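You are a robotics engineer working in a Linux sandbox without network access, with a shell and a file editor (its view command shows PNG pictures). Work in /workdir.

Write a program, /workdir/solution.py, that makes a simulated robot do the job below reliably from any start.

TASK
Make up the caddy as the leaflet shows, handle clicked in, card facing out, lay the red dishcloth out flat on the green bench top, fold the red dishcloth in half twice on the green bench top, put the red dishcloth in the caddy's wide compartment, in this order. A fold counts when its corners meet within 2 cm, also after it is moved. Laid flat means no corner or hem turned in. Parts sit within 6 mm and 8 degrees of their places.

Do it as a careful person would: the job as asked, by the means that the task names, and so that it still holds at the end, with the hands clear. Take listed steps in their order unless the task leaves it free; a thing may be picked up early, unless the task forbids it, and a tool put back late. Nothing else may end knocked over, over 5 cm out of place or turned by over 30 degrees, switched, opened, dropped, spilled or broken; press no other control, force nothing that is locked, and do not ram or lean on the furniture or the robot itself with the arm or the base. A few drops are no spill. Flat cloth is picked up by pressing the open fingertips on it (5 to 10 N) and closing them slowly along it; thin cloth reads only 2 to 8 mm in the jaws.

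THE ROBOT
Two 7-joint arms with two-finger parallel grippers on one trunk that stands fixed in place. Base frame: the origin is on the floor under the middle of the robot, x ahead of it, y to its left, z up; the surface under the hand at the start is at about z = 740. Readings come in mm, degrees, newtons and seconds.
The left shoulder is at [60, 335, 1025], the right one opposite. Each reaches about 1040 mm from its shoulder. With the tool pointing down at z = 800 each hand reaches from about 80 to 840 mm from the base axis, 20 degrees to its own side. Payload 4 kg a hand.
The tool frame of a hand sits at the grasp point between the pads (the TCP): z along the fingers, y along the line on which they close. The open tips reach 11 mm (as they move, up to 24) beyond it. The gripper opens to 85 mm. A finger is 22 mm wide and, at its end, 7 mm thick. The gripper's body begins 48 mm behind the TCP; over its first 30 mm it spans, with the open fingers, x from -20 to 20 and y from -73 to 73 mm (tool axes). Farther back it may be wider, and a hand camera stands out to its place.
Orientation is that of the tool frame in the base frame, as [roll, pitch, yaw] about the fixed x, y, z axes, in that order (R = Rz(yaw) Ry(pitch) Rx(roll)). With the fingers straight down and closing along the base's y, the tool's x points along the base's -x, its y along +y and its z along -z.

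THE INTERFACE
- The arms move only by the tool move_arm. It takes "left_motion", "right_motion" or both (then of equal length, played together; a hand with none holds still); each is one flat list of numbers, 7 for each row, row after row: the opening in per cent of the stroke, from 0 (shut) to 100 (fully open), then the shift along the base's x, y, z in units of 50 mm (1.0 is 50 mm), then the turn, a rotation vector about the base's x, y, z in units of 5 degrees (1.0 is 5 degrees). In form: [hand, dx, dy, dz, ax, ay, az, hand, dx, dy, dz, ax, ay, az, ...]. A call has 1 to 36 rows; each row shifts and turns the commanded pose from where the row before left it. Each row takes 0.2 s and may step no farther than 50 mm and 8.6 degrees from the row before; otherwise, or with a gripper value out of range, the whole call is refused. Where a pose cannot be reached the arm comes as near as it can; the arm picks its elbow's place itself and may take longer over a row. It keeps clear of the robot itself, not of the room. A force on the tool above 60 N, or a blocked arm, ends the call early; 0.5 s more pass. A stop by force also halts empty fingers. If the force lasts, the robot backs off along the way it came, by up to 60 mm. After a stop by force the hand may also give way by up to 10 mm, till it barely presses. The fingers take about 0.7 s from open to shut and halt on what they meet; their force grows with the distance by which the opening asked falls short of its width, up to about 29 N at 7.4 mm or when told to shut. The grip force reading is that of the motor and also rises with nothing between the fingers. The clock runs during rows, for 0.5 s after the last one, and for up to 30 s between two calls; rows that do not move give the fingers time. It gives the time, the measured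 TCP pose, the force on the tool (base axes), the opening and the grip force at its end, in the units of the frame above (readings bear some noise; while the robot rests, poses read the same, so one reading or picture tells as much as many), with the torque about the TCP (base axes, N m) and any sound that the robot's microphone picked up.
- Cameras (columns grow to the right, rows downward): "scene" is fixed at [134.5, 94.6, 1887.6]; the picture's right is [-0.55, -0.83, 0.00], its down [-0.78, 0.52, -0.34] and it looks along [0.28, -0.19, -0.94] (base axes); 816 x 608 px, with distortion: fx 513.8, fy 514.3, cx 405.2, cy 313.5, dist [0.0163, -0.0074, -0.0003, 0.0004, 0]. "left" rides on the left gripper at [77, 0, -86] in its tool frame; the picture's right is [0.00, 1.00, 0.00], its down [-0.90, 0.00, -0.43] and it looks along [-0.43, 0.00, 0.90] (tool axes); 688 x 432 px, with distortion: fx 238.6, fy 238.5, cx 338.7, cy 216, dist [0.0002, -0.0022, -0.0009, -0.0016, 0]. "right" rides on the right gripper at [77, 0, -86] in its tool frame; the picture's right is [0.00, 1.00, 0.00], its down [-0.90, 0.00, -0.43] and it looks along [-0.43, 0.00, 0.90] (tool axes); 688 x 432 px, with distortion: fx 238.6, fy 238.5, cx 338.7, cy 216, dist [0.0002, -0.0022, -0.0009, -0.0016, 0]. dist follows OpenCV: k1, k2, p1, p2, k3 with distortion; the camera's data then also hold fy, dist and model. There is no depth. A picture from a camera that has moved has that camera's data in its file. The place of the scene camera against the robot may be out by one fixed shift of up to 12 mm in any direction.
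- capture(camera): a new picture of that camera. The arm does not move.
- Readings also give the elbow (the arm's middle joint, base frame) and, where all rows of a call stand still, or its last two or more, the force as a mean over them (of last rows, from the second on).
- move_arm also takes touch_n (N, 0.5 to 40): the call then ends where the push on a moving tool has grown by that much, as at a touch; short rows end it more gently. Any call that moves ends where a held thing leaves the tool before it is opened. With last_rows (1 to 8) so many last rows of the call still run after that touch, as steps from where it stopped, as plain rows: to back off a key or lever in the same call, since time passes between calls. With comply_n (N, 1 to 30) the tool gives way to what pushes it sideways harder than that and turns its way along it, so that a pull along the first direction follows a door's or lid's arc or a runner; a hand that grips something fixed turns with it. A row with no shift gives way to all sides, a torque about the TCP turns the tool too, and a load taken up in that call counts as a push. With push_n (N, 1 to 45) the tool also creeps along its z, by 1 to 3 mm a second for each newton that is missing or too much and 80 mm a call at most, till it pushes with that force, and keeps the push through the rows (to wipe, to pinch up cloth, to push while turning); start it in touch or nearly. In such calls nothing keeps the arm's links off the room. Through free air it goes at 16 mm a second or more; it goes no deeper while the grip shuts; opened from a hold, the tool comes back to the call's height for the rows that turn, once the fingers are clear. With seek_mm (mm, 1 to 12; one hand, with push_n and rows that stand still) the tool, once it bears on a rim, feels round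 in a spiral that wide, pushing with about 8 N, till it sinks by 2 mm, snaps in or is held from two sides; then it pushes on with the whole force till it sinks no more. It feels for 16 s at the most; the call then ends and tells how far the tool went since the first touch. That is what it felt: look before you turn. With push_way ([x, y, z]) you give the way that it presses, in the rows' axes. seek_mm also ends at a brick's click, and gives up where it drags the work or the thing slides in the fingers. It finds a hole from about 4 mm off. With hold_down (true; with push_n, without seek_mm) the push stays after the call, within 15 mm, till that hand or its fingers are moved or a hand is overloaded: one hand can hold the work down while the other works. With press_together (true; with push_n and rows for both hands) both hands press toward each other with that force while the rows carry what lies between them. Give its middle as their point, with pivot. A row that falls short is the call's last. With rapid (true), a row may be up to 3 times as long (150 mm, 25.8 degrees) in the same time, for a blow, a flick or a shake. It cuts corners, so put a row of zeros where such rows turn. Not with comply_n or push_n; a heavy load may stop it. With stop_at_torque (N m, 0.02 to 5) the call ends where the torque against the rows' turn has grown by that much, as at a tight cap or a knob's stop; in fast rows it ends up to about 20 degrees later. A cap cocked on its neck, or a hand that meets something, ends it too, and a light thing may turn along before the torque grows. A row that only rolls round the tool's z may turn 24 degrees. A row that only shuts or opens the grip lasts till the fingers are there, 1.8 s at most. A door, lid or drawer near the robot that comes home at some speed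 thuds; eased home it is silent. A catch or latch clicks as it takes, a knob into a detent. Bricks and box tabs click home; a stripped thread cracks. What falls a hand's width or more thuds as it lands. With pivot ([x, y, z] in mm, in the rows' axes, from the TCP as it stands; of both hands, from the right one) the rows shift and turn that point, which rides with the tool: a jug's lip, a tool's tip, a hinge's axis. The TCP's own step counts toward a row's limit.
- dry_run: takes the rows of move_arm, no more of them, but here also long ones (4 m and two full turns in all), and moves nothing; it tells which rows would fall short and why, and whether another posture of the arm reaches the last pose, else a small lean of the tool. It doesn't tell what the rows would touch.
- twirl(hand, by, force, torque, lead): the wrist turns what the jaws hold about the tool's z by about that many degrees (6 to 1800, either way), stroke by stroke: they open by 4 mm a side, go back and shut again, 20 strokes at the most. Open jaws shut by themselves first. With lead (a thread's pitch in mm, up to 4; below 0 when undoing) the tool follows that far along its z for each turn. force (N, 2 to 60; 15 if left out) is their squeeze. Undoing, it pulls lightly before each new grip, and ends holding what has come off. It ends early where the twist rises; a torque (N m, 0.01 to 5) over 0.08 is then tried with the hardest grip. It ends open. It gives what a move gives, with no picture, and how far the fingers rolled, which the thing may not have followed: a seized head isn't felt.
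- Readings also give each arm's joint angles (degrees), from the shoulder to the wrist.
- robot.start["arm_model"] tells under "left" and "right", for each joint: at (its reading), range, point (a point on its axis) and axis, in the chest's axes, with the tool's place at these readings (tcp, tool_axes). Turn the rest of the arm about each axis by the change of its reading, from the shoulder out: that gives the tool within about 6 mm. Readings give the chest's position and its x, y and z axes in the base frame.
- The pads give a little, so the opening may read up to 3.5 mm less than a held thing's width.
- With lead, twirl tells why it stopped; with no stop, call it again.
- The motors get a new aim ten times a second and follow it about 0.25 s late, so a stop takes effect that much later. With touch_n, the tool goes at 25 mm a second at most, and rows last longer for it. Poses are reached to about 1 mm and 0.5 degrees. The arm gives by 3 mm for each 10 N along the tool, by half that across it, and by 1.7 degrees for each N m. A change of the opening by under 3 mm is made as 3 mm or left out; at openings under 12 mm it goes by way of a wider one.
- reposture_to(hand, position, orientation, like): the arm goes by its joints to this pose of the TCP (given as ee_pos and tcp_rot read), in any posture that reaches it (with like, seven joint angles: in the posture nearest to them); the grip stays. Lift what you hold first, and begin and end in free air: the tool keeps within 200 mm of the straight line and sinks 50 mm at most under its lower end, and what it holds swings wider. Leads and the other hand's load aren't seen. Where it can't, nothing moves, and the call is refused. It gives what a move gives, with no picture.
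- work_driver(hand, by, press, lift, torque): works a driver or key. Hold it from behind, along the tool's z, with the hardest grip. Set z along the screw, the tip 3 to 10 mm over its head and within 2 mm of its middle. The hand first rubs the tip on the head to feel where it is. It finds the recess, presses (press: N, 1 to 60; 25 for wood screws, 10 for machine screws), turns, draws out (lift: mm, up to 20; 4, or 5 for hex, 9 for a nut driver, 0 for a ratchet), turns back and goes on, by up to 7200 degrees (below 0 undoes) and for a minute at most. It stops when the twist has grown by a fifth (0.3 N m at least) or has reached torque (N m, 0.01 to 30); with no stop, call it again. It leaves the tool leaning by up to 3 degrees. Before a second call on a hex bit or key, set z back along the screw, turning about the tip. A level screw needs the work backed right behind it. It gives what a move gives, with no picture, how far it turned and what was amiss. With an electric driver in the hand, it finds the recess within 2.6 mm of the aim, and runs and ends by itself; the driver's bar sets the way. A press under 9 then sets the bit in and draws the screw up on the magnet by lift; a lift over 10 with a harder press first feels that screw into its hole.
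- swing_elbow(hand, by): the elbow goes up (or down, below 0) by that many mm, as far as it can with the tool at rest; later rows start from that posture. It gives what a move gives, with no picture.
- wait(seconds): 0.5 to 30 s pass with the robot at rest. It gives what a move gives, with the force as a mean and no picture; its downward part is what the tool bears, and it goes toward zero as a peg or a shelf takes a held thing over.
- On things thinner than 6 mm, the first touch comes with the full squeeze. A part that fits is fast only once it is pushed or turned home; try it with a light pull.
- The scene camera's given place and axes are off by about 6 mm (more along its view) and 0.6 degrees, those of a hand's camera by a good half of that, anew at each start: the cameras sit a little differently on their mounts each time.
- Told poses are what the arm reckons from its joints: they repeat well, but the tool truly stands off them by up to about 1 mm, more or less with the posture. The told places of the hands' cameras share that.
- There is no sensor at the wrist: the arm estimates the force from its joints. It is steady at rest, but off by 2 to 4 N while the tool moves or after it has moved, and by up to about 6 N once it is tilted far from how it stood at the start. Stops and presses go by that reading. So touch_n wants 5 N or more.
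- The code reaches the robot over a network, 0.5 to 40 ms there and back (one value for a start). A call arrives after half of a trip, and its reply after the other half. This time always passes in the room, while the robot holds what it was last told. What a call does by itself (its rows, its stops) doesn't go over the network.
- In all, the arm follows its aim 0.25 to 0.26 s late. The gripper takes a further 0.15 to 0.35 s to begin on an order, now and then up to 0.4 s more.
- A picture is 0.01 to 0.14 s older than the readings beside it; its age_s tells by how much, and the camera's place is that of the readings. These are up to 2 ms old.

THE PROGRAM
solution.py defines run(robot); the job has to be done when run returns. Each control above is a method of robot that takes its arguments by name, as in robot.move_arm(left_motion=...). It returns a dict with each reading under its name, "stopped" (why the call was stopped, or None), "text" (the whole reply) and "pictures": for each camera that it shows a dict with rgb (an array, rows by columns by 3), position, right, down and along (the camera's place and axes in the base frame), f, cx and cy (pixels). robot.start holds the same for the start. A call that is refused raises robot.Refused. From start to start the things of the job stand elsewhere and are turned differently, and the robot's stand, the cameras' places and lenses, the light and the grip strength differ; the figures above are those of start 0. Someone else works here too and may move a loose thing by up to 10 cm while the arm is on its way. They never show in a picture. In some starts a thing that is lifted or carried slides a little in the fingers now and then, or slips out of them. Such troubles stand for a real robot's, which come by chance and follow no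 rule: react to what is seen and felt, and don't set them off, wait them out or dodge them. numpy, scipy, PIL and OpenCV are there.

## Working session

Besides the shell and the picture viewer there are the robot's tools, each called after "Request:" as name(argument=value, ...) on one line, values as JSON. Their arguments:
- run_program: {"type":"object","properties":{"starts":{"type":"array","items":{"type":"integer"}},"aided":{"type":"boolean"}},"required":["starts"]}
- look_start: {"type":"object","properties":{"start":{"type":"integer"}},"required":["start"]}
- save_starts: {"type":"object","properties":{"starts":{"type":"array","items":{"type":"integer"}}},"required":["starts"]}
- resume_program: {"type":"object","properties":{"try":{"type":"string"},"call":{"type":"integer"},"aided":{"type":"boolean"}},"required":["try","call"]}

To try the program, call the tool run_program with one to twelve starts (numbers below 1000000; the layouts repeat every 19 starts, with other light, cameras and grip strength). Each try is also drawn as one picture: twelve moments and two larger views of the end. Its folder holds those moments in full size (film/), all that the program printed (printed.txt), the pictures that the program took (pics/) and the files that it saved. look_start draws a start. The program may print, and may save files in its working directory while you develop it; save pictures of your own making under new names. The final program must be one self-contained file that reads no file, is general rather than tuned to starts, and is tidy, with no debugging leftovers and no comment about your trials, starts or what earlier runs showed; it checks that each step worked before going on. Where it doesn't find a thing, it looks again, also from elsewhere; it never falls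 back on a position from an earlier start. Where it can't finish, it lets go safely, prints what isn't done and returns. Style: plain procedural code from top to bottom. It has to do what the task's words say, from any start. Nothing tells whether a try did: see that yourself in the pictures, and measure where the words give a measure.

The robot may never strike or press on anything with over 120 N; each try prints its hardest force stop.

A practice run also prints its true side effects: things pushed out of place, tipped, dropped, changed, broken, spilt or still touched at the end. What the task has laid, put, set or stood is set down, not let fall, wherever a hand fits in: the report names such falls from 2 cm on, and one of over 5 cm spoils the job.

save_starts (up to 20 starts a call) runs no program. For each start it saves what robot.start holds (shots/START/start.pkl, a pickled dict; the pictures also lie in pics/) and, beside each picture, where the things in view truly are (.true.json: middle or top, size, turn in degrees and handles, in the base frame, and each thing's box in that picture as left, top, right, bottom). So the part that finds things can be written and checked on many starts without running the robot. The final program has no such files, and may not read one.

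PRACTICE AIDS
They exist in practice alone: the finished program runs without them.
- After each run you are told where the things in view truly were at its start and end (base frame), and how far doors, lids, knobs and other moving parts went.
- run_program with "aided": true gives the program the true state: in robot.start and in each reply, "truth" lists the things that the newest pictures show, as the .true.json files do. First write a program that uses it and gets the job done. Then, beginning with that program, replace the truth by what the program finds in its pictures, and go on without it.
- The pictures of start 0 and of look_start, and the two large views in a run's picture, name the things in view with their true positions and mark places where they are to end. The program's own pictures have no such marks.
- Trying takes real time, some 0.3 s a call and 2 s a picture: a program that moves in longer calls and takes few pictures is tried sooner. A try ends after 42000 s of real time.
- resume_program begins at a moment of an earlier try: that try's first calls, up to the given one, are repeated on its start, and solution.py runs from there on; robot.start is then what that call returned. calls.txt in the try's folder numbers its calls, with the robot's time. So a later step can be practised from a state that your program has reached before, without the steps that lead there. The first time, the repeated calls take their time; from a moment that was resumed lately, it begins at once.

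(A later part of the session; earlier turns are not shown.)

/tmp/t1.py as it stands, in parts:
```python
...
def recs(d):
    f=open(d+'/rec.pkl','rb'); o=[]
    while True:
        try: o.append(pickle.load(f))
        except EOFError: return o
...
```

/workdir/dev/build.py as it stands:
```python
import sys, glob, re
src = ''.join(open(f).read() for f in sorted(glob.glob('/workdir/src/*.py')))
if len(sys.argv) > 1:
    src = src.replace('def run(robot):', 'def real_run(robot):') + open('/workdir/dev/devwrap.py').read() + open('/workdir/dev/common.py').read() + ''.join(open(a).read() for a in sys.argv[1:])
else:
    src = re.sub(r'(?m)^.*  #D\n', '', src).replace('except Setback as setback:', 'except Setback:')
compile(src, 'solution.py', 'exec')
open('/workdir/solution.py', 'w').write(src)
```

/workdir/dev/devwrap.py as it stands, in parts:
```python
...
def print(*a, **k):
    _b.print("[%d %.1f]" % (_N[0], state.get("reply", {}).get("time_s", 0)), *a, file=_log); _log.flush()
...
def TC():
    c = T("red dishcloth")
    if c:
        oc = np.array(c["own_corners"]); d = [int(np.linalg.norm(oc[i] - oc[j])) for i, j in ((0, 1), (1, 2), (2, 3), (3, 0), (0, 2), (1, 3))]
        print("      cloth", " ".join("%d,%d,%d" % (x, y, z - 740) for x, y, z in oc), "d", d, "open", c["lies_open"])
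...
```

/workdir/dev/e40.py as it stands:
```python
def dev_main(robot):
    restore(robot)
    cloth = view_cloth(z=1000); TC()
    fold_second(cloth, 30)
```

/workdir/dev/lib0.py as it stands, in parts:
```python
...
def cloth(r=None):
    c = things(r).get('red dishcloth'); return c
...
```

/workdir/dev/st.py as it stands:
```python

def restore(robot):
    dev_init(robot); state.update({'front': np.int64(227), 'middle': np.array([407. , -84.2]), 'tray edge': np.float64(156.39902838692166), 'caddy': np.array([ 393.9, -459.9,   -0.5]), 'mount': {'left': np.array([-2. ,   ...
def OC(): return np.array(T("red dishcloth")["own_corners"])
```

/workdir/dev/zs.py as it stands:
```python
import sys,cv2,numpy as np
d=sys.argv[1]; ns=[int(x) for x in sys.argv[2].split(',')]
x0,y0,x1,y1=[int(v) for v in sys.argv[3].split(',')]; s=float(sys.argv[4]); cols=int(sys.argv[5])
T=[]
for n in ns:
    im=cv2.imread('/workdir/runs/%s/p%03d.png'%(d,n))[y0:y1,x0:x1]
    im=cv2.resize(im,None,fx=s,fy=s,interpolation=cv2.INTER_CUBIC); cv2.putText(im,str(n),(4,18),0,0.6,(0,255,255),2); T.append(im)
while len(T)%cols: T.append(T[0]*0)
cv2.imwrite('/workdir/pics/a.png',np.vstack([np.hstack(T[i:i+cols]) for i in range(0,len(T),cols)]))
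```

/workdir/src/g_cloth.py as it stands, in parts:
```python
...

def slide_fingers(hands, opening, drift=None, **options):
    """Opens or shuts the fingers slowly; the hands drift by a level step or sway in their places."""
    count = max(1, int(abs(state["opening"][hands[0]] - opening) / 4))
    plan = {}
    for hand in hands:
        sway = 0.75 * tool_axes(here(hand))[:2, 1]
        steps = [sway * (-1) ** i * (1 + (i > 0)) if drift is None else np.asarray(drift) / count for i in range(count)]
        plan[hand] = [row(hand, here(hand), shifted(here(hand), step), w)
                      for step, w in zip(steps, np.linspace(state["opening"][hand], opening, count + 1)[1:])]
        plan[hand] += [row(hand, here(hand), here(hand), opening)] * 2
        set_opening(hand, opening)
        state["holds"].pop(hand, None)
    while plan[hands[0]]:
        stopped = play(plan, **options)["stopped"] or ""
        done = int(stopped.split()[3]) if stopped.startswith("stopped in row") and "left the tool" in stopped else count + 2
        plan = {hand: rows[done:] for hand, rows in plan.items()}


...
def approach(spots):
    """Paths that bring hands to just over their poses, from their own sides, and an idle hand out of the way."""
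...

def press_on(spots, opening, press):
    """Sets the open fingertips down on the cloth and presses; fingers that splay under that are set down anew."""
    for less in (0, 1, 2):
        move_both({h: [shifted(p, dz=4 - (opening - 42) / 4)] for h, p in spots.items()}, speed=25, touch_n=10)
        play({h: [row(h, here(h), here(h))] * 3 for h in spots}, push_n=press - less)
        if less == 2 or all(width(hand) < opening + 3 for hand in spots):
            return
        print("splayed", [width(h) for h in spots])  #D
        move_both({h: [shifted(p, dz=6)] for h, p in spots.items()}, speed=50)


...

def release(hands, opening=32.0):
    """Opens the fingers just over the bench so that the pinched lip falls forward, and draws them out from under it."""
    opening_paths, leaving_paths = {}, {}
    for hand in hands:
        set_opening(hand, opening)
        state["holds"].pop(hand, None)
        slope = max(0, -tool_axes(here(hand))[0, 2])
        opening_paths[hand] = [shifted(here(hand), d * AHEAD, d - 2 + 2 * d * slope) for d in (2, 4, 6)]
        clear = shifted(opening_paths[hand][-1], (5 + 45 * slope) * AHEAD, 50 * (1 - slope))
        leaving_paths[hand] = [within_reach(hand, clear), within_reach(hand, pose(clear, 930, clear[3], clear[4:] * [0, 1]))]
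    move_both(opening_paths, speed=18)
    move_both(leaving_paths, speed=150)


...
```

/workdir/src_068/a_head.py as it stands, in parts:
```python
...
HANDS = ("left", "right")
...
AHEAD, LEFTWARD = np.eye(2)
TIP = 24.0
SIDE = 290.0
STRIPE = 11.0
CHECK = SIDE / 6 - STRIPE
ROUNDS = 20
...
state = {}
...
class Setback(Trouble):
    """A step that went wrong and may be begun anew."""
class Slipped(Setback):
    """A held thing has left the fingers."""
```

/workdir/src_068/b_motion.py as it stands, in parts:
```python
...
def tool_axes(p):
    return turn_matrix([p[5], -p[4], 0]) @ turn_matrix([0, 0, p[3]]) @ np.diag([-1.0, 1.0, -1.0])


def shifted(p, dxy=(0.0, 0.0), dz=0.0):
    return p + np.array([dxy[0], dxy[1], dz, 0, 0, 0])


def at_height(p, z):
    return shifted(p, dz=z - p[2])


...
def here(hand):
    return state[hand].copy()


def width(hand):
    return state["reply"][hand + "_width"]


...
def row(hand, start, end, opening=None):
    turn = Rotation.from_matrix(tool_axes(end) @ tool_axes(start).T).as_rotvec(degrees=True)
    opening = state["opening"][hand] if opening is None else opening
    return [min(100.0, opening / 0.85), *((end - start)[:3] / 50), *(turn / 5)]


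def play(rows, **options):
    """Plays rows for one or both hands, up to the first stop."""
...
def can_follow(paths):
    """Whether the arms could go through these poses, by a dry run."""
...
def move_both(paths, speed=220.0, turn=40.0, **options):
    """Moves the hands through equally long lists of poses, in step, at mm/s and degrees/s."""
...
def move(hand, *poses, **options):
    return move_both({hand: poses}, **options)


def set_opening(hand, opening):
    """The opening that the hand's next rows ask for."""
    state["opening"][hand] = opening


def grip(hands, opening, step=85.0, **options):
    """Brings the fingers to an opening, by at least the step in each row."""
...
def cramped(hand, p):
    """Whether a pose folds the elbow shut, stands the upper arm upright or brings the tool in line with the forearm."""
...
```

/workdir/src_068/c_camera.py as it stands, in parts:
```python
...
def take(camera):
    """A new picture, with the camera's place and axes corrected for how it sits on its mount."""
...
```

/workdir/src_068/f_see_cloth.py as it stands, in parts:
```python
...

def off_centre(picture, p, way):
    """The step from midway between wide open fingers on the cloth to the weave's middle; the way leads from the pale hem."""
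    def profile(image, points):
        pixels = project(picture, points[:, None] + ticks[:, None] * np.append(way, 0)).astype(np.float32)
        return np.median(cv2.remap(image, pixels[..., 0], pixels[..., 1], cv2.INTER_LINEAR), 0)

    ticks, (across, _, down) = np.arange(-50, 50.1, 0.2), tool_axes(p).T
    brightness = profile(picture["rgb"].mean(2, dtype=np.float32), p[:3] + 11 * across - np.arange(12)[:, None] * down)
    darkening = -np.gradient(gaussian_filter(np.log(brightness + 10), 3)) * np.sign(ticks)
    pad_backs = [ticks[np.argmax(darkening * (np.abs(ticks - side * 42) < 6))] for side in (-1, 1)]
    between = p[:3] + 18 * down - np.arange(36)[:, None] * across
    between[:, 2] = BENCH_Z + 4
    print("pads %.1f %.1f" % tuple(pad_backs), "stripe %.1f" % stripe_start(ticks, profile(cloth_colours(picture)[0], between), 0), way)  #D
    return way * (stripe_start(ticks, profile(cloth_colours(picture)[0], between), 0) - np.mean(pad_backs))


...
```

View /workdir/pics/a.png

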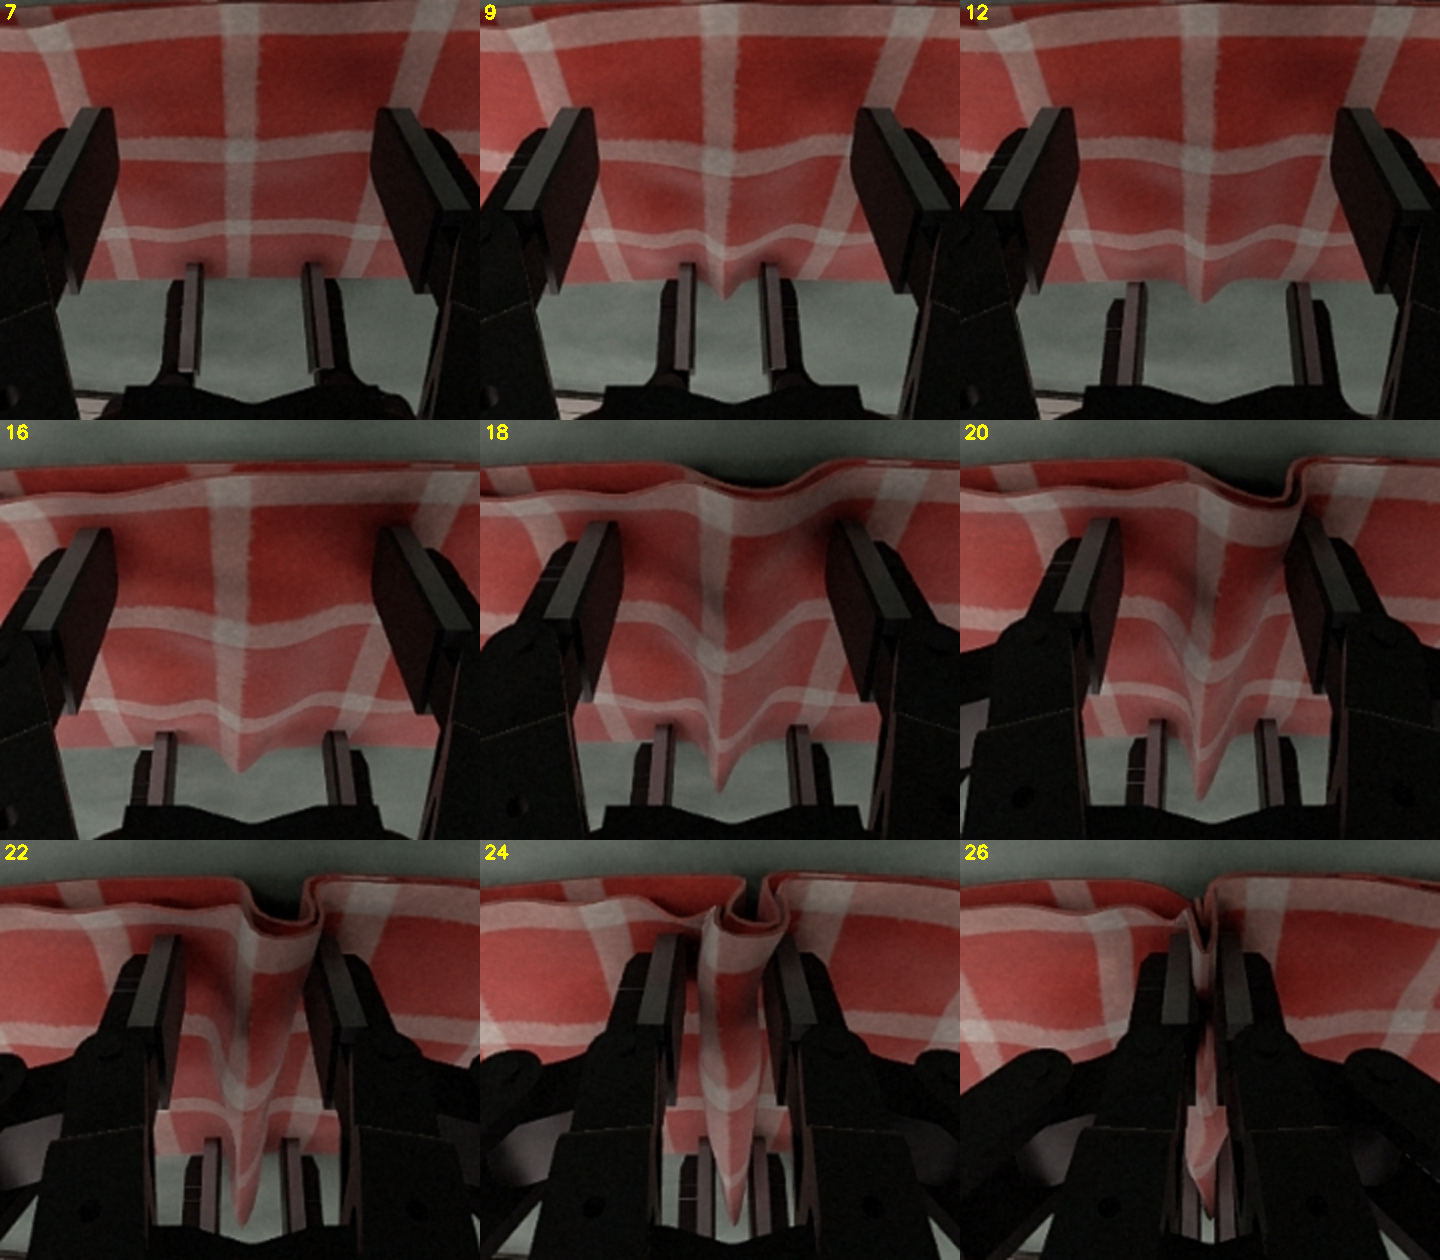

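```bash
cd /workdir; cat > /tmp/ed1.py <<'E'
import sys; sys.path.insert(0,'/workdir')
from dev.ed import *
cut(G,'def slide_fingers(','    while plan[hands[0]]:','''def slide_fingers(hands, by, drift=None, **options):
    """Opens or shuts the fingers slowly by so much; the hands drift by a level step or sway in their places."""
    count = max(1, int(min(abs(np.clip(by, -state["opening"][hand], 85)) for hand in hands) / 4))
    plan = {}
    for hand in hands:
        opening = max(0, state["opening"][hand] + by)
        sway = 0.75 * tool_axes(here(hand))[:2, 1]
        steps = [sway * (-1) ** i * (1 + (i > 0)) if drift is None else np.asarray(drift) / count for i in range(count)]
        plan[hand] = [row(hand, here(hand), shifted(here(hand), step), w)
                      for step, w in zip(steps, np.linspace(state["opening"][hand], opening, count + 1)[1:])]
        plan[hand] += [row(hand, here(hand), here(hand), opening)] * 2
        set_opening(hand, opening)
        state["holds"].pop(hand, None)
''')
cut(G,'def press_on(','def release(','''def press_on(spots, press):
    """Sets the open fingertips down on the cloth and presses; fingers that splay under that are set down anew."""
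    for less in (0, 1, 2):
        move_both({h: [shifted(p, dz=4 - (state["opening"][h] - 42) / 4)] for h, p in spots.items()}, speed=25, touch_n=10)
        play({h: [row(h, here(h), here(h))] * 3 for h in spots}, push_n=press - less)
        if less == 2 or all(width(h) < state["opening"][h] + 3 for h in spots):
            return
        print("splayed", [width(h) for h in spots])  #D
        move_both({h: [shifted(p, dz=6)] for h, p in spots.items()}, speed=50)


def come_over(spots, openings):
    state["opening"].update(openings)
    if any(cramped(h, p) for h, p in spots.items()) or not can_follow(approach(spots)):
        raise Setback("the arms do not reach that part of the dishcloth")
    move_both(approach(spots))


def lift_pinched(hands):
    """Lifts the shut fingers a little; gives those hands that hold the cloth."""
    print("pinch", [(h, here(h), width(h)) for h in hands]); TC()  #D
    move_both({h: [shifted(here(h), dz=22)] for h in hands}, speed=60)
    print("   lifted", [width(h) for h in hands])  #D
    holding = [hand for hand in hands if width(hand) > 1.6]
    state["holds"].update(dict.fromkeys(holding, 0.5))
    return holding


def pinch(spots, opening=42.0, press=7.0, drift=None):
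    """Pinches the cloth up from the bench; a hand that misses tries again, wider and harder."""
    come_over(spots, dict.fromkeys(spots, opening))
    for extra in (0, 1, 2):
        if extra:
            grip(list(spots), opening + 6 * extra)
        press_on(spots, press + extra)
        slide_fingers(list(spots), SHUT, drift, push_n=press + extra)
        holding = lift_pinched(list(spots))
        spots = {hand: p for hand, p in spots.items() if hand not in holding}
        if not spots:
            return
    raise Slipped("the fingers get no hold of the dishcloth")


def pinch_doubled(spots, offset, way):
    """Takes both layers of doubled cloth by its middle line; the lower one lies offset at the near, right hand.

    There one finger stands farther out, so that the fingertips roll up both layers alike; they rise before they clamp.
    """
    side = np.sign(offset @ way) * (abs(offset @ way) > 2)
    aims = {"left": 0 * way, "right": 7 * side * way}
    spots = {hand: shifted(p, aims[hand]) for hand, p in spots.items()}
    come_over(spots, {"left": 69, "right": 70 + 10 * abs(side)})
    for _ in range(2):
        move_both({hand: [shifted(p, dz=6)] for hand, p in spots.items()}, speed=50)
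        misses = {hand: off_centre(take(hand), here(hand), width(hand), way) + aims[hand] for hand in HANDS}
        print("centre", [(here(h), width(h), misses[h]) for h in HANDS], offset)  #D
        spots = {hand: shifted(p, misses[hand] + way * ((here(hand) - p)[:2] @ way)) for hand, p in spots.items()}
    move_both({hand: [shifted(p, dz=4)] for hand, p in spots.items()}, speed=50)
    press_on(spots, 5)
    print("pressed", [(here(h), width(h), off_centre(take(h), here(h), width(h), way) + aims[h]) for h in HANDS]); TC()  #D
    slide_fingers(HANDS, -56, push_n=6)
    take("right"); TC()  #D
    slide_fingers(["left"], SHUT, push_n=6)
    move("right", shifted(here("right"), dz=6.5), speed=30)
    slide_fingers(["right"], SHUT, -aims["right"] / 2)
    if len(lift_pinched(HANDS)) < 2:
        raise Slipped("the fingers get no hold of the doubled dishcloth")


''')
sub(A,'TIP = 24.0\n','TIP = 24.0\nSHUT = -85.0\n')
sub(F,'def off_centre(picture, p, way):','def off_centre(picture, p, opening, way):')
sub(F,'np.arange(-50, 50.1, 0.2), tool_axes(p).T','np.arange(-58, 58.1, 0.2), tool_axes(p).T')
sub(F,'np.abs(ticks - side * 42) < 6','np.abs(ticks - side * (opening / 2 + 7)) < 6')
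E
python /tmp/ed1.py; grep -n "slide_fingers\|press_on\|close_and_lift\|come_over" src/*.py | grep -v "def "; python dev/build.py dev/st.py dev/e40.py
```

```text
src/g_cloth.py:96:    come_over(spots, dict.fromkeys(spots, opening))
src/g_cloth.py:100:        press_on(spots, press + extra)
src/g_cloth.py:101:        slide_fingers(list(spots), SHUT, drift, push_n=press + extra)
src/g_cloth.py:117:    come_over(spots, {"left": 69, "right": 70 + 10 * abs(side)})
src/g_cloth.py:124:    press_on(spots, 5)
src/g_cloth.py:126:    slide_fingers(HANDS, -56, push_n=6)
src/g_cloth.py:128:    slide_fingers(["left"], SHUT, push_n=6)
src/g_cloth.py:130:    slide_fingers(["right"], SHUT, -aims["right"] / 2)
src/g_cloth.py:152:    slide_fingers(HANDS, 50, 25 * way, push_n=9)
```

Request:
resume_program(try="runs/044_start58", call=251, aided=true)

```text
start 58: the program ran to its end; ended at 515 s after 32 calls; force stops 0; side effects: none; picture: runs/073_start58/film.png
truly, at the start (base frame, mm): teal caddy middle [415.0, -329.0, 760.0], turned -100.0 degrees; white caddy insert middle [430.0, 270.0, 771.0], turned 0.0 degrees; dish gel bottle middle [329.0, 342.0, 810.0], turned -90.0 degrees; scouring powder tub middle [330.0, 270.0, 796.0], turned -90.0 degrees; pot brush middle [330.0, 198.0, 790.0], turned -90.0 degrees; combo price card middle [262.0, 320.0, 773.0], turned -90.0 degrees; green scouring pad middle [262.0, 208.0, 771.0], turned -90.0 degrees; teal caddy handle middle [495.0, 271.0, 811.0], turned 0.0 degrees; red dishcloth middle [467.0, 36.0, 757.0], its own corners [[432.0, 108.0, 742.0], [371.0, -2.0, 750.0], [437.0, -30.0, 765.0], [591.0, 84.0, 741.0]], 32% lying open; green bench top top [620.0, -35.0, 740.0], turned 90.0 degrees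; caddy's wide compartment top [395.0, -377.0, 744.0], turned -100.0 degrees; caddy parts tray middle [380.0, 270.0, 755.0], turned -90.0 degrees; caddy leaflet middle [739.0, -46.0, 873.0], turned -105.0 degrees
truly, at the end (base frame, mm): teal caddy middle [392.0, -448.0, 760.0], turned 0.0 degrees; white caddy insert middle [284.0, -460.0, 769.0], turned 0.0 degrees; dish gel bottle middle [277.0, -525.0, 808.0], turned 0.0 degrees; scouring powder tub middle [277.0, -461.0, 794.0], turned 0.0 degrees; pot brush middle [277.0, -395.0, 788.0], turned -1.0 degrees; combo price card middle [443.0, -569.0, 779.0], turned 0.0 degrees; green scouring pad middle [443.0, -340.0, 777.0], turned -1.0 degrees; teal caddy handle middle [334.0, -459.0, 809.0], turned 0.0 degrees; red dishcloth middle [384.0, 30.0, 744.0], its own corners [[315.0, -43.0, 749.0], [331.0, -46.0, 741.0], [311.0, -36.0, 741.0], [312.0, -37.0, 748.0]], 26% lying open; green bench top top [620.0, -35.0, 740.0], turned 90.0 degrees; caddy's wide compartment top [442.0, -460.0, 744.0], turned 0.0 degrees; caddy parts tray middle [379.0, 270.0, 755.0], turned -90.0 degrees; caddy leaflet middle [740.0, -46.0, 873.0], turned -105.0 degrees
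```

```bash
cd /workdir; cut -c1-300 runs/073_start58/log.txt | grep -v juts | head -50
```

```text
[2 460.9]    see: area 0.53 whole ['0:4/f3', '0:144/f2', '2:142/f6', '2:0/f5'] open 0.52
[2 460.9]       cloth 336,137,7 336,-158,3 337,-164,1 335,131,3 d [295, 6, 295, 7, 301, 289] open 0.52
[7 466.7] pads -39.6 43.2 stripe 1.3 [-0. -1.]
[8 466.7] pads -48.0 48.4 stripe -8.5 [-0. -1.]
[8 466.7] centre [(array([466.8, -16.4, 770.5, 177.7, -12. ,   0.3]), 69.2, array([0. , 0.5])), (array([352.8, -19.8, 770.2, 178.1,  11.8,  -0.3]), 80.0, array([0.1, 1.7]))] [-0.2 -5. ]
[10 467.6] pads -39.4 43.2 stripe 0.7 [-0. -1.]
[11 467.6] pads -48.2 47.8 stripe -6.5 [-0. -1.]
[11 467.6] centre [(array([467.1, -16.7, 769.5, 178.3, -12.3,   0.6]), 69.2, array([0. , 1.2])), (array([354. , -18.2, 770.2, 177.6,  11.8,  -0.4]), 80.0, array([-0. , -0.7]))] [-0.2 -5. ]
[15 470.4] pads -39.8 43.4 stripe 1.5 [-0. -1.]
[16 470.4] pads -48.2 48.8 stripe -7.1 [-0. -1.]
[16 470.4] pressed [(array([466.5, -16.1, 759.8, 177.8, -12.1,   0.4]), 69.5, array([0. , 0.3])), (array([353.2, -18.4, 756.6, 178.1,  12.3,  -0.6]), 80.4, array([0. , 0.4]))]
[16 470.4]       cloth 336,137,7 336,-158,3 336,-164,1 335,131,3 d [295, 6, 295, 7, 301, 289] open 0.52
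[18 474.7]       cloth 337,108,7 332,-128,3 332,-135,1 336,103,3 d [236, 7, 238, 6, 243, 231] open 0.43
[20 476.4] STOP stopped in row 2 (right hand): the held thing left the tool; the commanded pose is now the measured one
[23 493.0] pinch [('left', array([468.5, -16.5, 767.3, 177.8, -11.9,   0.6]), 4.4), ('right', array([351.9, -14.8, 774. , 178. ,  12.3,  -0.6]), 4.0)]
[23 493.0]       cloth 335,105,7 327,-116,3 334,-133,1 336,102,3 d [221, 18, 235, 5, 238, 218] open 0.41
[24 493.9]    lifted [4.4, 4.0]
[26 500.0] hangs [(array([195.3,  96.5, 900.1, 270.3,  -5. , -10.7]), 4.0), (array([194.5, -17.1, 900.9, 270. ,   0.3,  11. ]), 4.0)]
[26 500.0]       cloth 199,-41,21 215,-43,33 218,-32,14 202,-34,15 d [20, 22, 16, 9, 22, 23] open 0.07
[27 503.3] laid [(array([440.1,  97.7, 775.2, 270. , -32. , -11.4]), 4.0), (array([439.1, -17. , 775.8, 270. , -32.3,  11. ]), 4.0)]
[27 503.3]       cloth 312,-42,9 329,-45,1 309,-34,1 309,-36,8 d [19, 22, 7, 6, 11, 23] open 0.23
[32 515.1]    see: area 0.28 whole ['1:200/f4', '2:141/f6', '1:133/f3', '0:2/f6'] open 0.26
[32 515.1] FOLDED [158.  155.6] 1.11 jut 7.8
[32 515.1]       cloth 315,-43,9 331,-46,1 311,-36,1 312,-37,8 d [18, 22, 7, 6, 11, 22] open 0.26
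```

```bash
cd /workdir; python dev/zs.py 073_start58 16,18 200,120,480,400 2.6 2
```

```text
(no output)
```

View /workdir/pics/a.png

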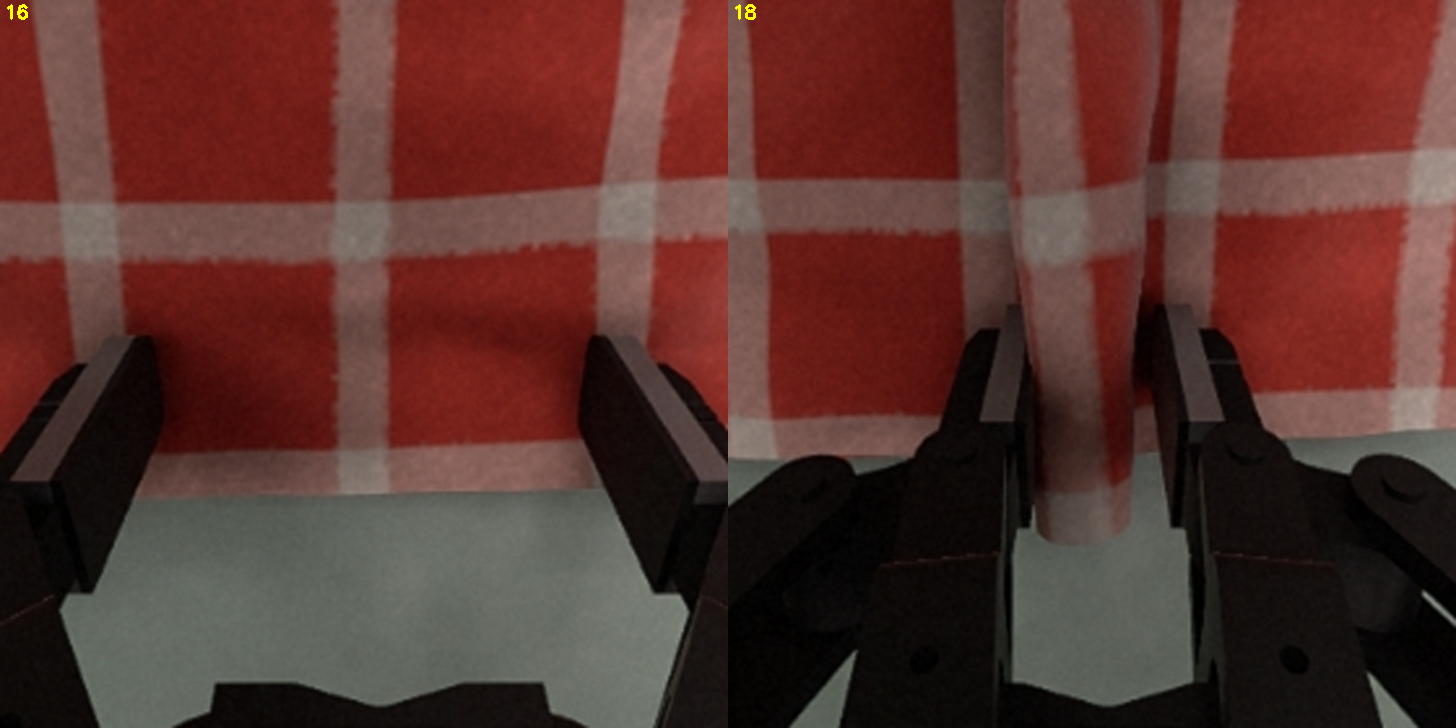

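```bash
cd /workdir; cat > /tmp/ed1.py <<'E'
import sys; sys.path.insert(0,'/workdir')
from dev.ed import *
sub(G,'''    move("right", shifted(here("right"), dz=6.5), speed=30)
''','''    for rise in (10, 13.5):
        move("right", at_height(here("right"), spots["right"][2] + rise), speed=40)
    take("right"); TC()  #D
''')
E
python /tmp/ed1.py; python dev/build.py dev/st.py dev/e40.py
```

```text
(no output)
```

Request:
resume_program(try="runs/044_start58", call=251, aided=true)

```text
start 58: the program ran to its end; ended at 520 s after 37 calls; force stops 0; side effects: none; picture: runs/074_start58/film.png
truly, at the start (base frame, mm): teal caddy middle [415.0, -329.0, 760.0], turned -100.0 degrees; white caddy insert middle [430.0, 270.0, 771.0], turned 0.0 degrees; dish gel bottle middle [329.0, 342.0, 810.0], turned -90.0 degrees; scouring powder tub middle [330.0, 270.0, 796.0], turned -90.0 degrees; pot brush middle [330.0, 198.0, 790.0], turned -90.0 degrees; combo price card middle [262.0, 320.0, 773.0], turned -90.0 degrees; green scouring pad middle [262.0, 208.0, 771.0], turned -90.0 degrees; teal caddy handle middle [495.0, 271.0, 811.0], turned 0.0 degrees; red dishcloth middle [467.0, 36.0, 757.0], its own corners [[432.0, 108.0, 742.0], [371.0, -2.0, 750.0], [437.0, -30.0, 765.0], [591.0, 84.0, 741.0]], 32% lying open; green bench top top [620.0, -35.0, 740.0], turned 90.0 degrees; caddy's wide compartment top [395.0, -377.0, 744.0], turned -100.0 degrees; caddy parts tray middle [380.0, 270.0, 755.0], turned -90.0 degrees; caddy leaflet middle [739.0, -46.0, 873.0], turned -105.0 degrees
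truly, at the end (base frame, mm): teal caddy middle [392.0, -448.0, 760.0], turned 0.0 degrees; white caddy insert middle [284.0, -460.0, 769.0], turned 0.0 degrees; dish gel bottle middle [277.0, -525.0, 808.0], turned 0.0 degrees; scouring powder tub middle [277.0, -461.0, 794.0], turned 0.0 degrees; pot brush middle [277.0, -395.0, 788.0], turned -1.0 degrees; combo price card middle [443.0, -569.0, 779.0], turned 0.0 degrees; green scouring pad middle [443.0, -340.0, 777.0], turned -1.0 degrees; teal caddy handle middle [334.0, -459.0, 809.0], turned 0.0 degrees; red dishcloth middle [376.0, 29.0, 746.0], its own corners [[312.0, -39.0, 746.0], [341.0, -63.0, 741.0], [293.0, -44.0, 741.0], [294.0, -12.0, 749.0]], 28% lying open; green bench top top [620.0, -35.0, 740.0], turned 90.0 degrees; caddy's wide compartment top [442.0, -460.0, 744.0], turned 0.0 degrees; caddy parts tray middle [379.0, 270.0, 755.0], turned -90.0 degrees; caddy leaflet middle [740.0, -46.0, 873.0], turned -105.0 degrees
EXC 0)
    ~~~~~~~~~~~^^^^^^^^^^^
  File "solution.py", line 1632, in fold_second
    return check_folded(fold(yaws, path), SIDE / 2, leeway)
  File "solution.py", line 1602, in check_folded
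    raise Setback("the dishcloth's corners do not meet")
<run_path>.Setback: the dishcloth's corners do not meet
```

```bash
cd /workdir; cut -c1-300 runs/074_start58/log.txt | grep -v "juts\|pads" | head -50
```

```text
[2 460.9]    see: area 0.53 whole ['0:4/f2', '0:144/f2', '2:142/f7', '2:0/f6'] open 0.52
[2 460.9]       cloth 336,137,7 336,-158,3 337,-164,1 335,131,3 d [295, 6, 295, 7, 301, 289] open 0.52
[8 467.3] centre [(array([466.7, -16.5, 769.5, 177.7, -12.1,   0.3]), 69.2, array([0. , 0.6])), (array([352. , -19.1, 770.1, 177.9,  12. ,  -0.2]), 80.0, array([0. , 0.7]))] [-0.2 -5.5]
[11 469.0] centre [(array([467.2, -16.6, 770.1, 177.8, -12.2,   0.7]), 69.2, array([0. , 0.8])), (array([353. , -19.1, 770.6, 177.9,  12. ,  -0.1]), 80.0, array([0. , 0.6]))] [-0.2 -5.5]
[14 472.5] splayed [73.9, 80.8]
[15 472.5] STOP stopped in row 2 (left hand): the held thing left the tool; the commanded pose is now the measured one
[21 477.5] pressed [(array([466.8, -16.1, 759.7, 177.8, -11.7,   0.3]), 69.9, array([-0. , -0.3])), (array([353.3, -18.9, 757.6, 177.7,  11.9,  -0.7]), 80.4, array([0. , 0.5]))]
[21 477.5]       cloth 341,137,7 335,-157,3 336,-164,1 339,131,3 d [294, 7, 295, 7, 301, 288] open 0.51
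[23 482.4]       cloth 342,109,7 334,-127,3 334,-134,1 340,104,3 d [236, 7, 238, 6, 243, 231] open 0.41
[27 485.8]       cloth 345,109,7 339,-129,3 340,-136,1 343,103,3 d [238, 7, 239, 7, 245, 232] open 0.41
[28 498.1] pinch [('left', array([468.3, -16.2, 767.7, 177.9, -11.7,   0.4]), 6.5), ('right', array([351.1, -14.2, 777.4, 177.8,  11.9,  -0.7]), 12.0)]
[28 498.1]       cloth 344,107,7 335,-122,3 340,-136,1 343,103,3 d [229, 15, 239, 5, 243, 225] open 0.4
[29 499.5]    lifted [4.4, 12.0]
[31 505.1] hangs [(array([194.6,  97.7, 899.3, 270.4,  -5.1, -11.2]), 4.0), (array([195.2, -16.9, 899.8, 269.8,   0.1,  11. ]), 10.4)]
[31 505.1]       cloth 194,-30,20 212,-51,34 211,-37,-2 191,-8,1 d [31, 38, 35, 29, 28, 58] open 0.09
[32 508.4] laid [(array([440.1,  96.8, 775.7, 269.9, -32. , -11.1]), 4.0), (array([439.7, -16.2, 776.4, 270.2, -32.2,  11.1]), 3.2)]
[32 508.4]       cloth 311,-39,6 340,-63,1 292,-44,1 293,-12,9 d [37, 51, 33, 32, 20, 69] open 0.27
[37 519.6]    see: area 0.30 whole ['1:123/f6'] open 0.28
[37 519.6] FOLDED [170.7 176.5] 1.21 jut 31.3
[37 519.6]       cloth 312,-39,6 341,-63,1 293,-44,1 294,-12,9 d [37, 51, 33, 32, 20, 69] open 0.28
[37 519.6] Traceback (most recent call last):
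  File "solution.py", line 1761, in run
    try: dev_main(_Proxy(robot))
         ~~~~~~~~^^^^^^^^^^^^^^^
  File "solution.py", line 1786, in dev_main
    fold_second(cloth, 30)
    ~~~~~~~~~~~^^^^^^^^^^^
  File "solution.py", line 1632, in fold_second
    return check_folded(fold(yaws, path), SIDE / 2, leeway)
  File "solution.py", line 1602, in check_folded
    raise Setback("the dishcloth's corners do not meet")
<run_path>.Setback: the dishcloth's corners do not meet
```

```bash
cd /workdir; cat > /tmp/ed1.py <<'E'
import sys; sys.path.insert(0,'/workdir')
from dev.ed import *
cut(G,'    side = np.sign(offset @ way) * (abs','    for _ in range(2):','''    far_out = abs(offset @ way) > 5
    aims = {"left": 0 * way, "right": way * (7 * np.sign(offset @ way) if far_out else 0.75 * offset @ way)}
    spots = {hand: shifted(p, aims[hand]) for hand, p in spots.items()}
    come_over(spots, {"left": 69, "right": 80 if far_out else 70})
''')
cut(G,'    press_on(spots, 5)','    if len(lift_pinched(HANDS)) < 2','''    press_on(spots, 4)
    print("pressed", [(here(h), width(h), off_centre(take(h), here(h), width(h), way) + aims[h]) for h in HANDS]); TC()  #D
    if far_out:
        slide_fingers(HANDS, -56, push_n=6)
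        take("right"); TC()  #D
        slide_fingers(["left"], SHUT, push_n=6)
        for _ in range(2):
            move("right", at_height(here("right"), spots["right"][2] + 7.5), speed=30)
        slide_fingers(["right"], SHUT, -aims["right"] / 2)
    else:
        slide_fingers(HANDS, SHUT, push_n=6)
''')
E
python /tmp/ed1.py; cat dev/e29.py dev/lim.py; python - <<'E'
import sys,glob; sys.path.insert(0,'/workdir')
from dev.viz import *
for d in sorted(glob.glob('/workdir/runs/056_start*')):
    R=recs(d); t0=R[0]['wall']; out=[]
    for name in ('lay_out_flat','fold_first','fold_second','stow'):
        k=[r for r in R if name in r['who']]
        out.append('%s %.0f'%(name,(k[0]['wall']-t0)/60) if k else '-')
    print(d[-2:],out,'end %.0f'%((R[-1]['wall']-t0)/60))
E
```

```text
def dev_main(robot):
    global fold_and_stow_cloth
    inner = fold_and_stow_cloth
    def fold_and_stow_cloth():
        print("STATE", {k: state[k] for k in ("front", "middle", "tray edge", "caddy", "mount", "tray", "right end")})
        print("PARTS", {n: TRUE(n) for n in PARTS})
        inner()
    real_run(robot)
    print("PARTS", {n: TRUE(n) for n in PARTS})
ATTEMPTS = 3; ROUNDS = 12
67 ['lay_out_flat 15', 'fold_first 22', 'fold_second 25', '-'] end 73
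68 ['-', '-', '-', '-'] end 3
69 ['lay_out_flat 12', 'fold_first 20', 'fold_second 22', '-'] end 100
70 ['lay_out_flat 15', 'fold_first 23', 'fold_second 25', 'stow 31'] end 37
71 ['lay_out_flat 12', 'fold_first 35', 'fold_second 38', '-'] end 98
72 ['lay_out_flat 12', 'fold_first 22', 'fold_second 25', 'stow 29'] end 35
73 ['lay_out_flat 12', 'fold_first 24', 'fold_second 26', 'stow 31'] end 94
74 ['lay_out_flat 15', 'fold_first 24', 'fold_second 26', 'stow 30'] end 36
75 ['lay_out_flat 12', 'fold_first 22', 'fold_second 24', '-'] end 71
76 ['lay_out_flat 12', 'fold_first 19', 'fold_second 22', '-'] end 66
77 ['lay_out_flat 12', 'fold_first 34', 'fold_second 37', '-'] end 95
78 ['lay_out_flat 12', 'fold_first 32', 'fold_second 35', 'stow 39'] end 45
```

```bash
cd /workdir; cat > dev/lim2.py <<'E'
ATTEMPTS = 3; ROUNDS = 10
_T0 = _time.time(); _note = note
def note(reply):
    if _time.time() - _T0 > 47 * 60: raise RuntimeError("wall budget")
    return _note(reply)
E
python dev/build.py dev/st.py dev/e28m.py; timeout 250 python dev/mock.py 10 400 2>&1 | grep -i -A12 traceback | head -40; cat dev/e28m.py | head -30; python dev/build.py dev/e29.py dev/lim2.py; cp -r src src_075
```

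```text
[59 103.8] Traceback (most recent call last):
  File "/workdir/solution.py", line 1763, in run
    try: dev_main(_Proxy(robot))
         ~~~~~~~~^^^^^^^^^^^^^^^
  File "/workdir/solution.py", line 1799, in dev_main
    lay_by_hem(flat, AHEAD); lay_by_hem(flat, -AHEAD); turn_over(flat); fold_first(flat); fold_second(quarter, 12)
                                                                                          ~~~~~~~~~~~^^^^^^^^^^^^^
  File "/workdir/solution.py", line 1633, in fold_second
    pinch_doubled(spots, *layer_offset(cloth, *line))
    ~~~~~~~~~~~~~^^^^^^^^^^^^^^^^^^^^^^^^^^^^^^^^^^^^
  File "/workdir/solution.py", line 1311, in pinch_doubled
    misses = {hand: off_centre(take(hand), here(hand), width(hand), way) + aims[hand] for hand in HANDS}
                    ~~~~~~~~~~^^^^^^^^^^^^^^^^^^^^^^^^^^^^^^^^^^^^^^^^^^
import sys; sys.path.insert(0, '/workdir')
import dev.viz as V
def saved(run, n):
    r = next(r for r in V.shots('/workdir/runs/' + run) if r['n'] == n)
    return see_cloth(V.pic(r), np.array(V.tr(r, 'red dishcloth')['centre'][:2]))
def dev_main(robot):
    global view_cloth, check_folded, bring_caddy
    restore(robot); state["front"] = 225
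    for h in HANDS: ready_arm(h)
    flat, quarter = saved('026_start12', 95), saved('036_start6', 17)
    view_cloth = lambda *a, **k: quarter
    check_folded = lambda c, *a: c
    def bring_caddy(goal, *a): state["caddy"] = goal
    print(lies_flat(flat))
    lay_by_hem(flat, AHEAD); lay_by_hem(flat, -AHEAD); turn_over(flat); fold_first(flat); fold_second(quarter, 12)
    try: stow(quarter)
    except Setback as e: print(e)
    state["holds"]["left"] = 0.5; put_cloth_down()
    open_out(flat, *place_by_corner(flat, flat["corners"][0]))
    print(place_on_top(quarter), jut_of(quarter))
    open_out(quarter, *place_on_top(quarter), opening=34)
```

```bash
cd /workdir; sed -i 's/    global view_cloth, check_folded, bring_caddy/    global view_cloth, check_folded, bring_caddy, off_centre, take\n    off_centre = lambda *a: np.array([0, 0.5]); take = lambda h: None/' dev/e28m.py; python dev/build.py dev/st.py dev/e28m.py; timeout 250 python dev/mock.py 10 400 2>&1 | grep -i -A22 traceback | tail -12; python dev/build.py dev/e29.py dev/lim2.py; tail -8 solution.py
```

```text
                                                                             ~~~~~~~~~~~~~^^^^^^^^^
  File "/workdir/solution.py", line 902, in cloth_colours
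    rgb = cv2.GaussianBlur(picture["rgb"].astype(np.float32), (0, 0), 0.7) + 4
                           ~~~~~~~^^^^^^^
TypeError: 'NoneType' object is not subscriptable

  dry rows 15 length 1541 turn 173
  dry rows 15 length 1493 turn 192
  dry rows 4 length 524 turn 2
  dry rows 4 length 520 turn 18
  dry rows 16 length 1382 turn 263
  dry rows 16 length 1539 turn 274
        inner()
    real_run(robot)
    print("PARTS", {n: TRUE(n) for n in PARTS})
ATTEMPTS = 3; ROUNDS = 10
_T0 = _time.time(); _note = note
def note(reply):
    if _time.time() - _T0 > 47 * 60: raise RuntimeError("wall budget")
    return _note(reply)
```

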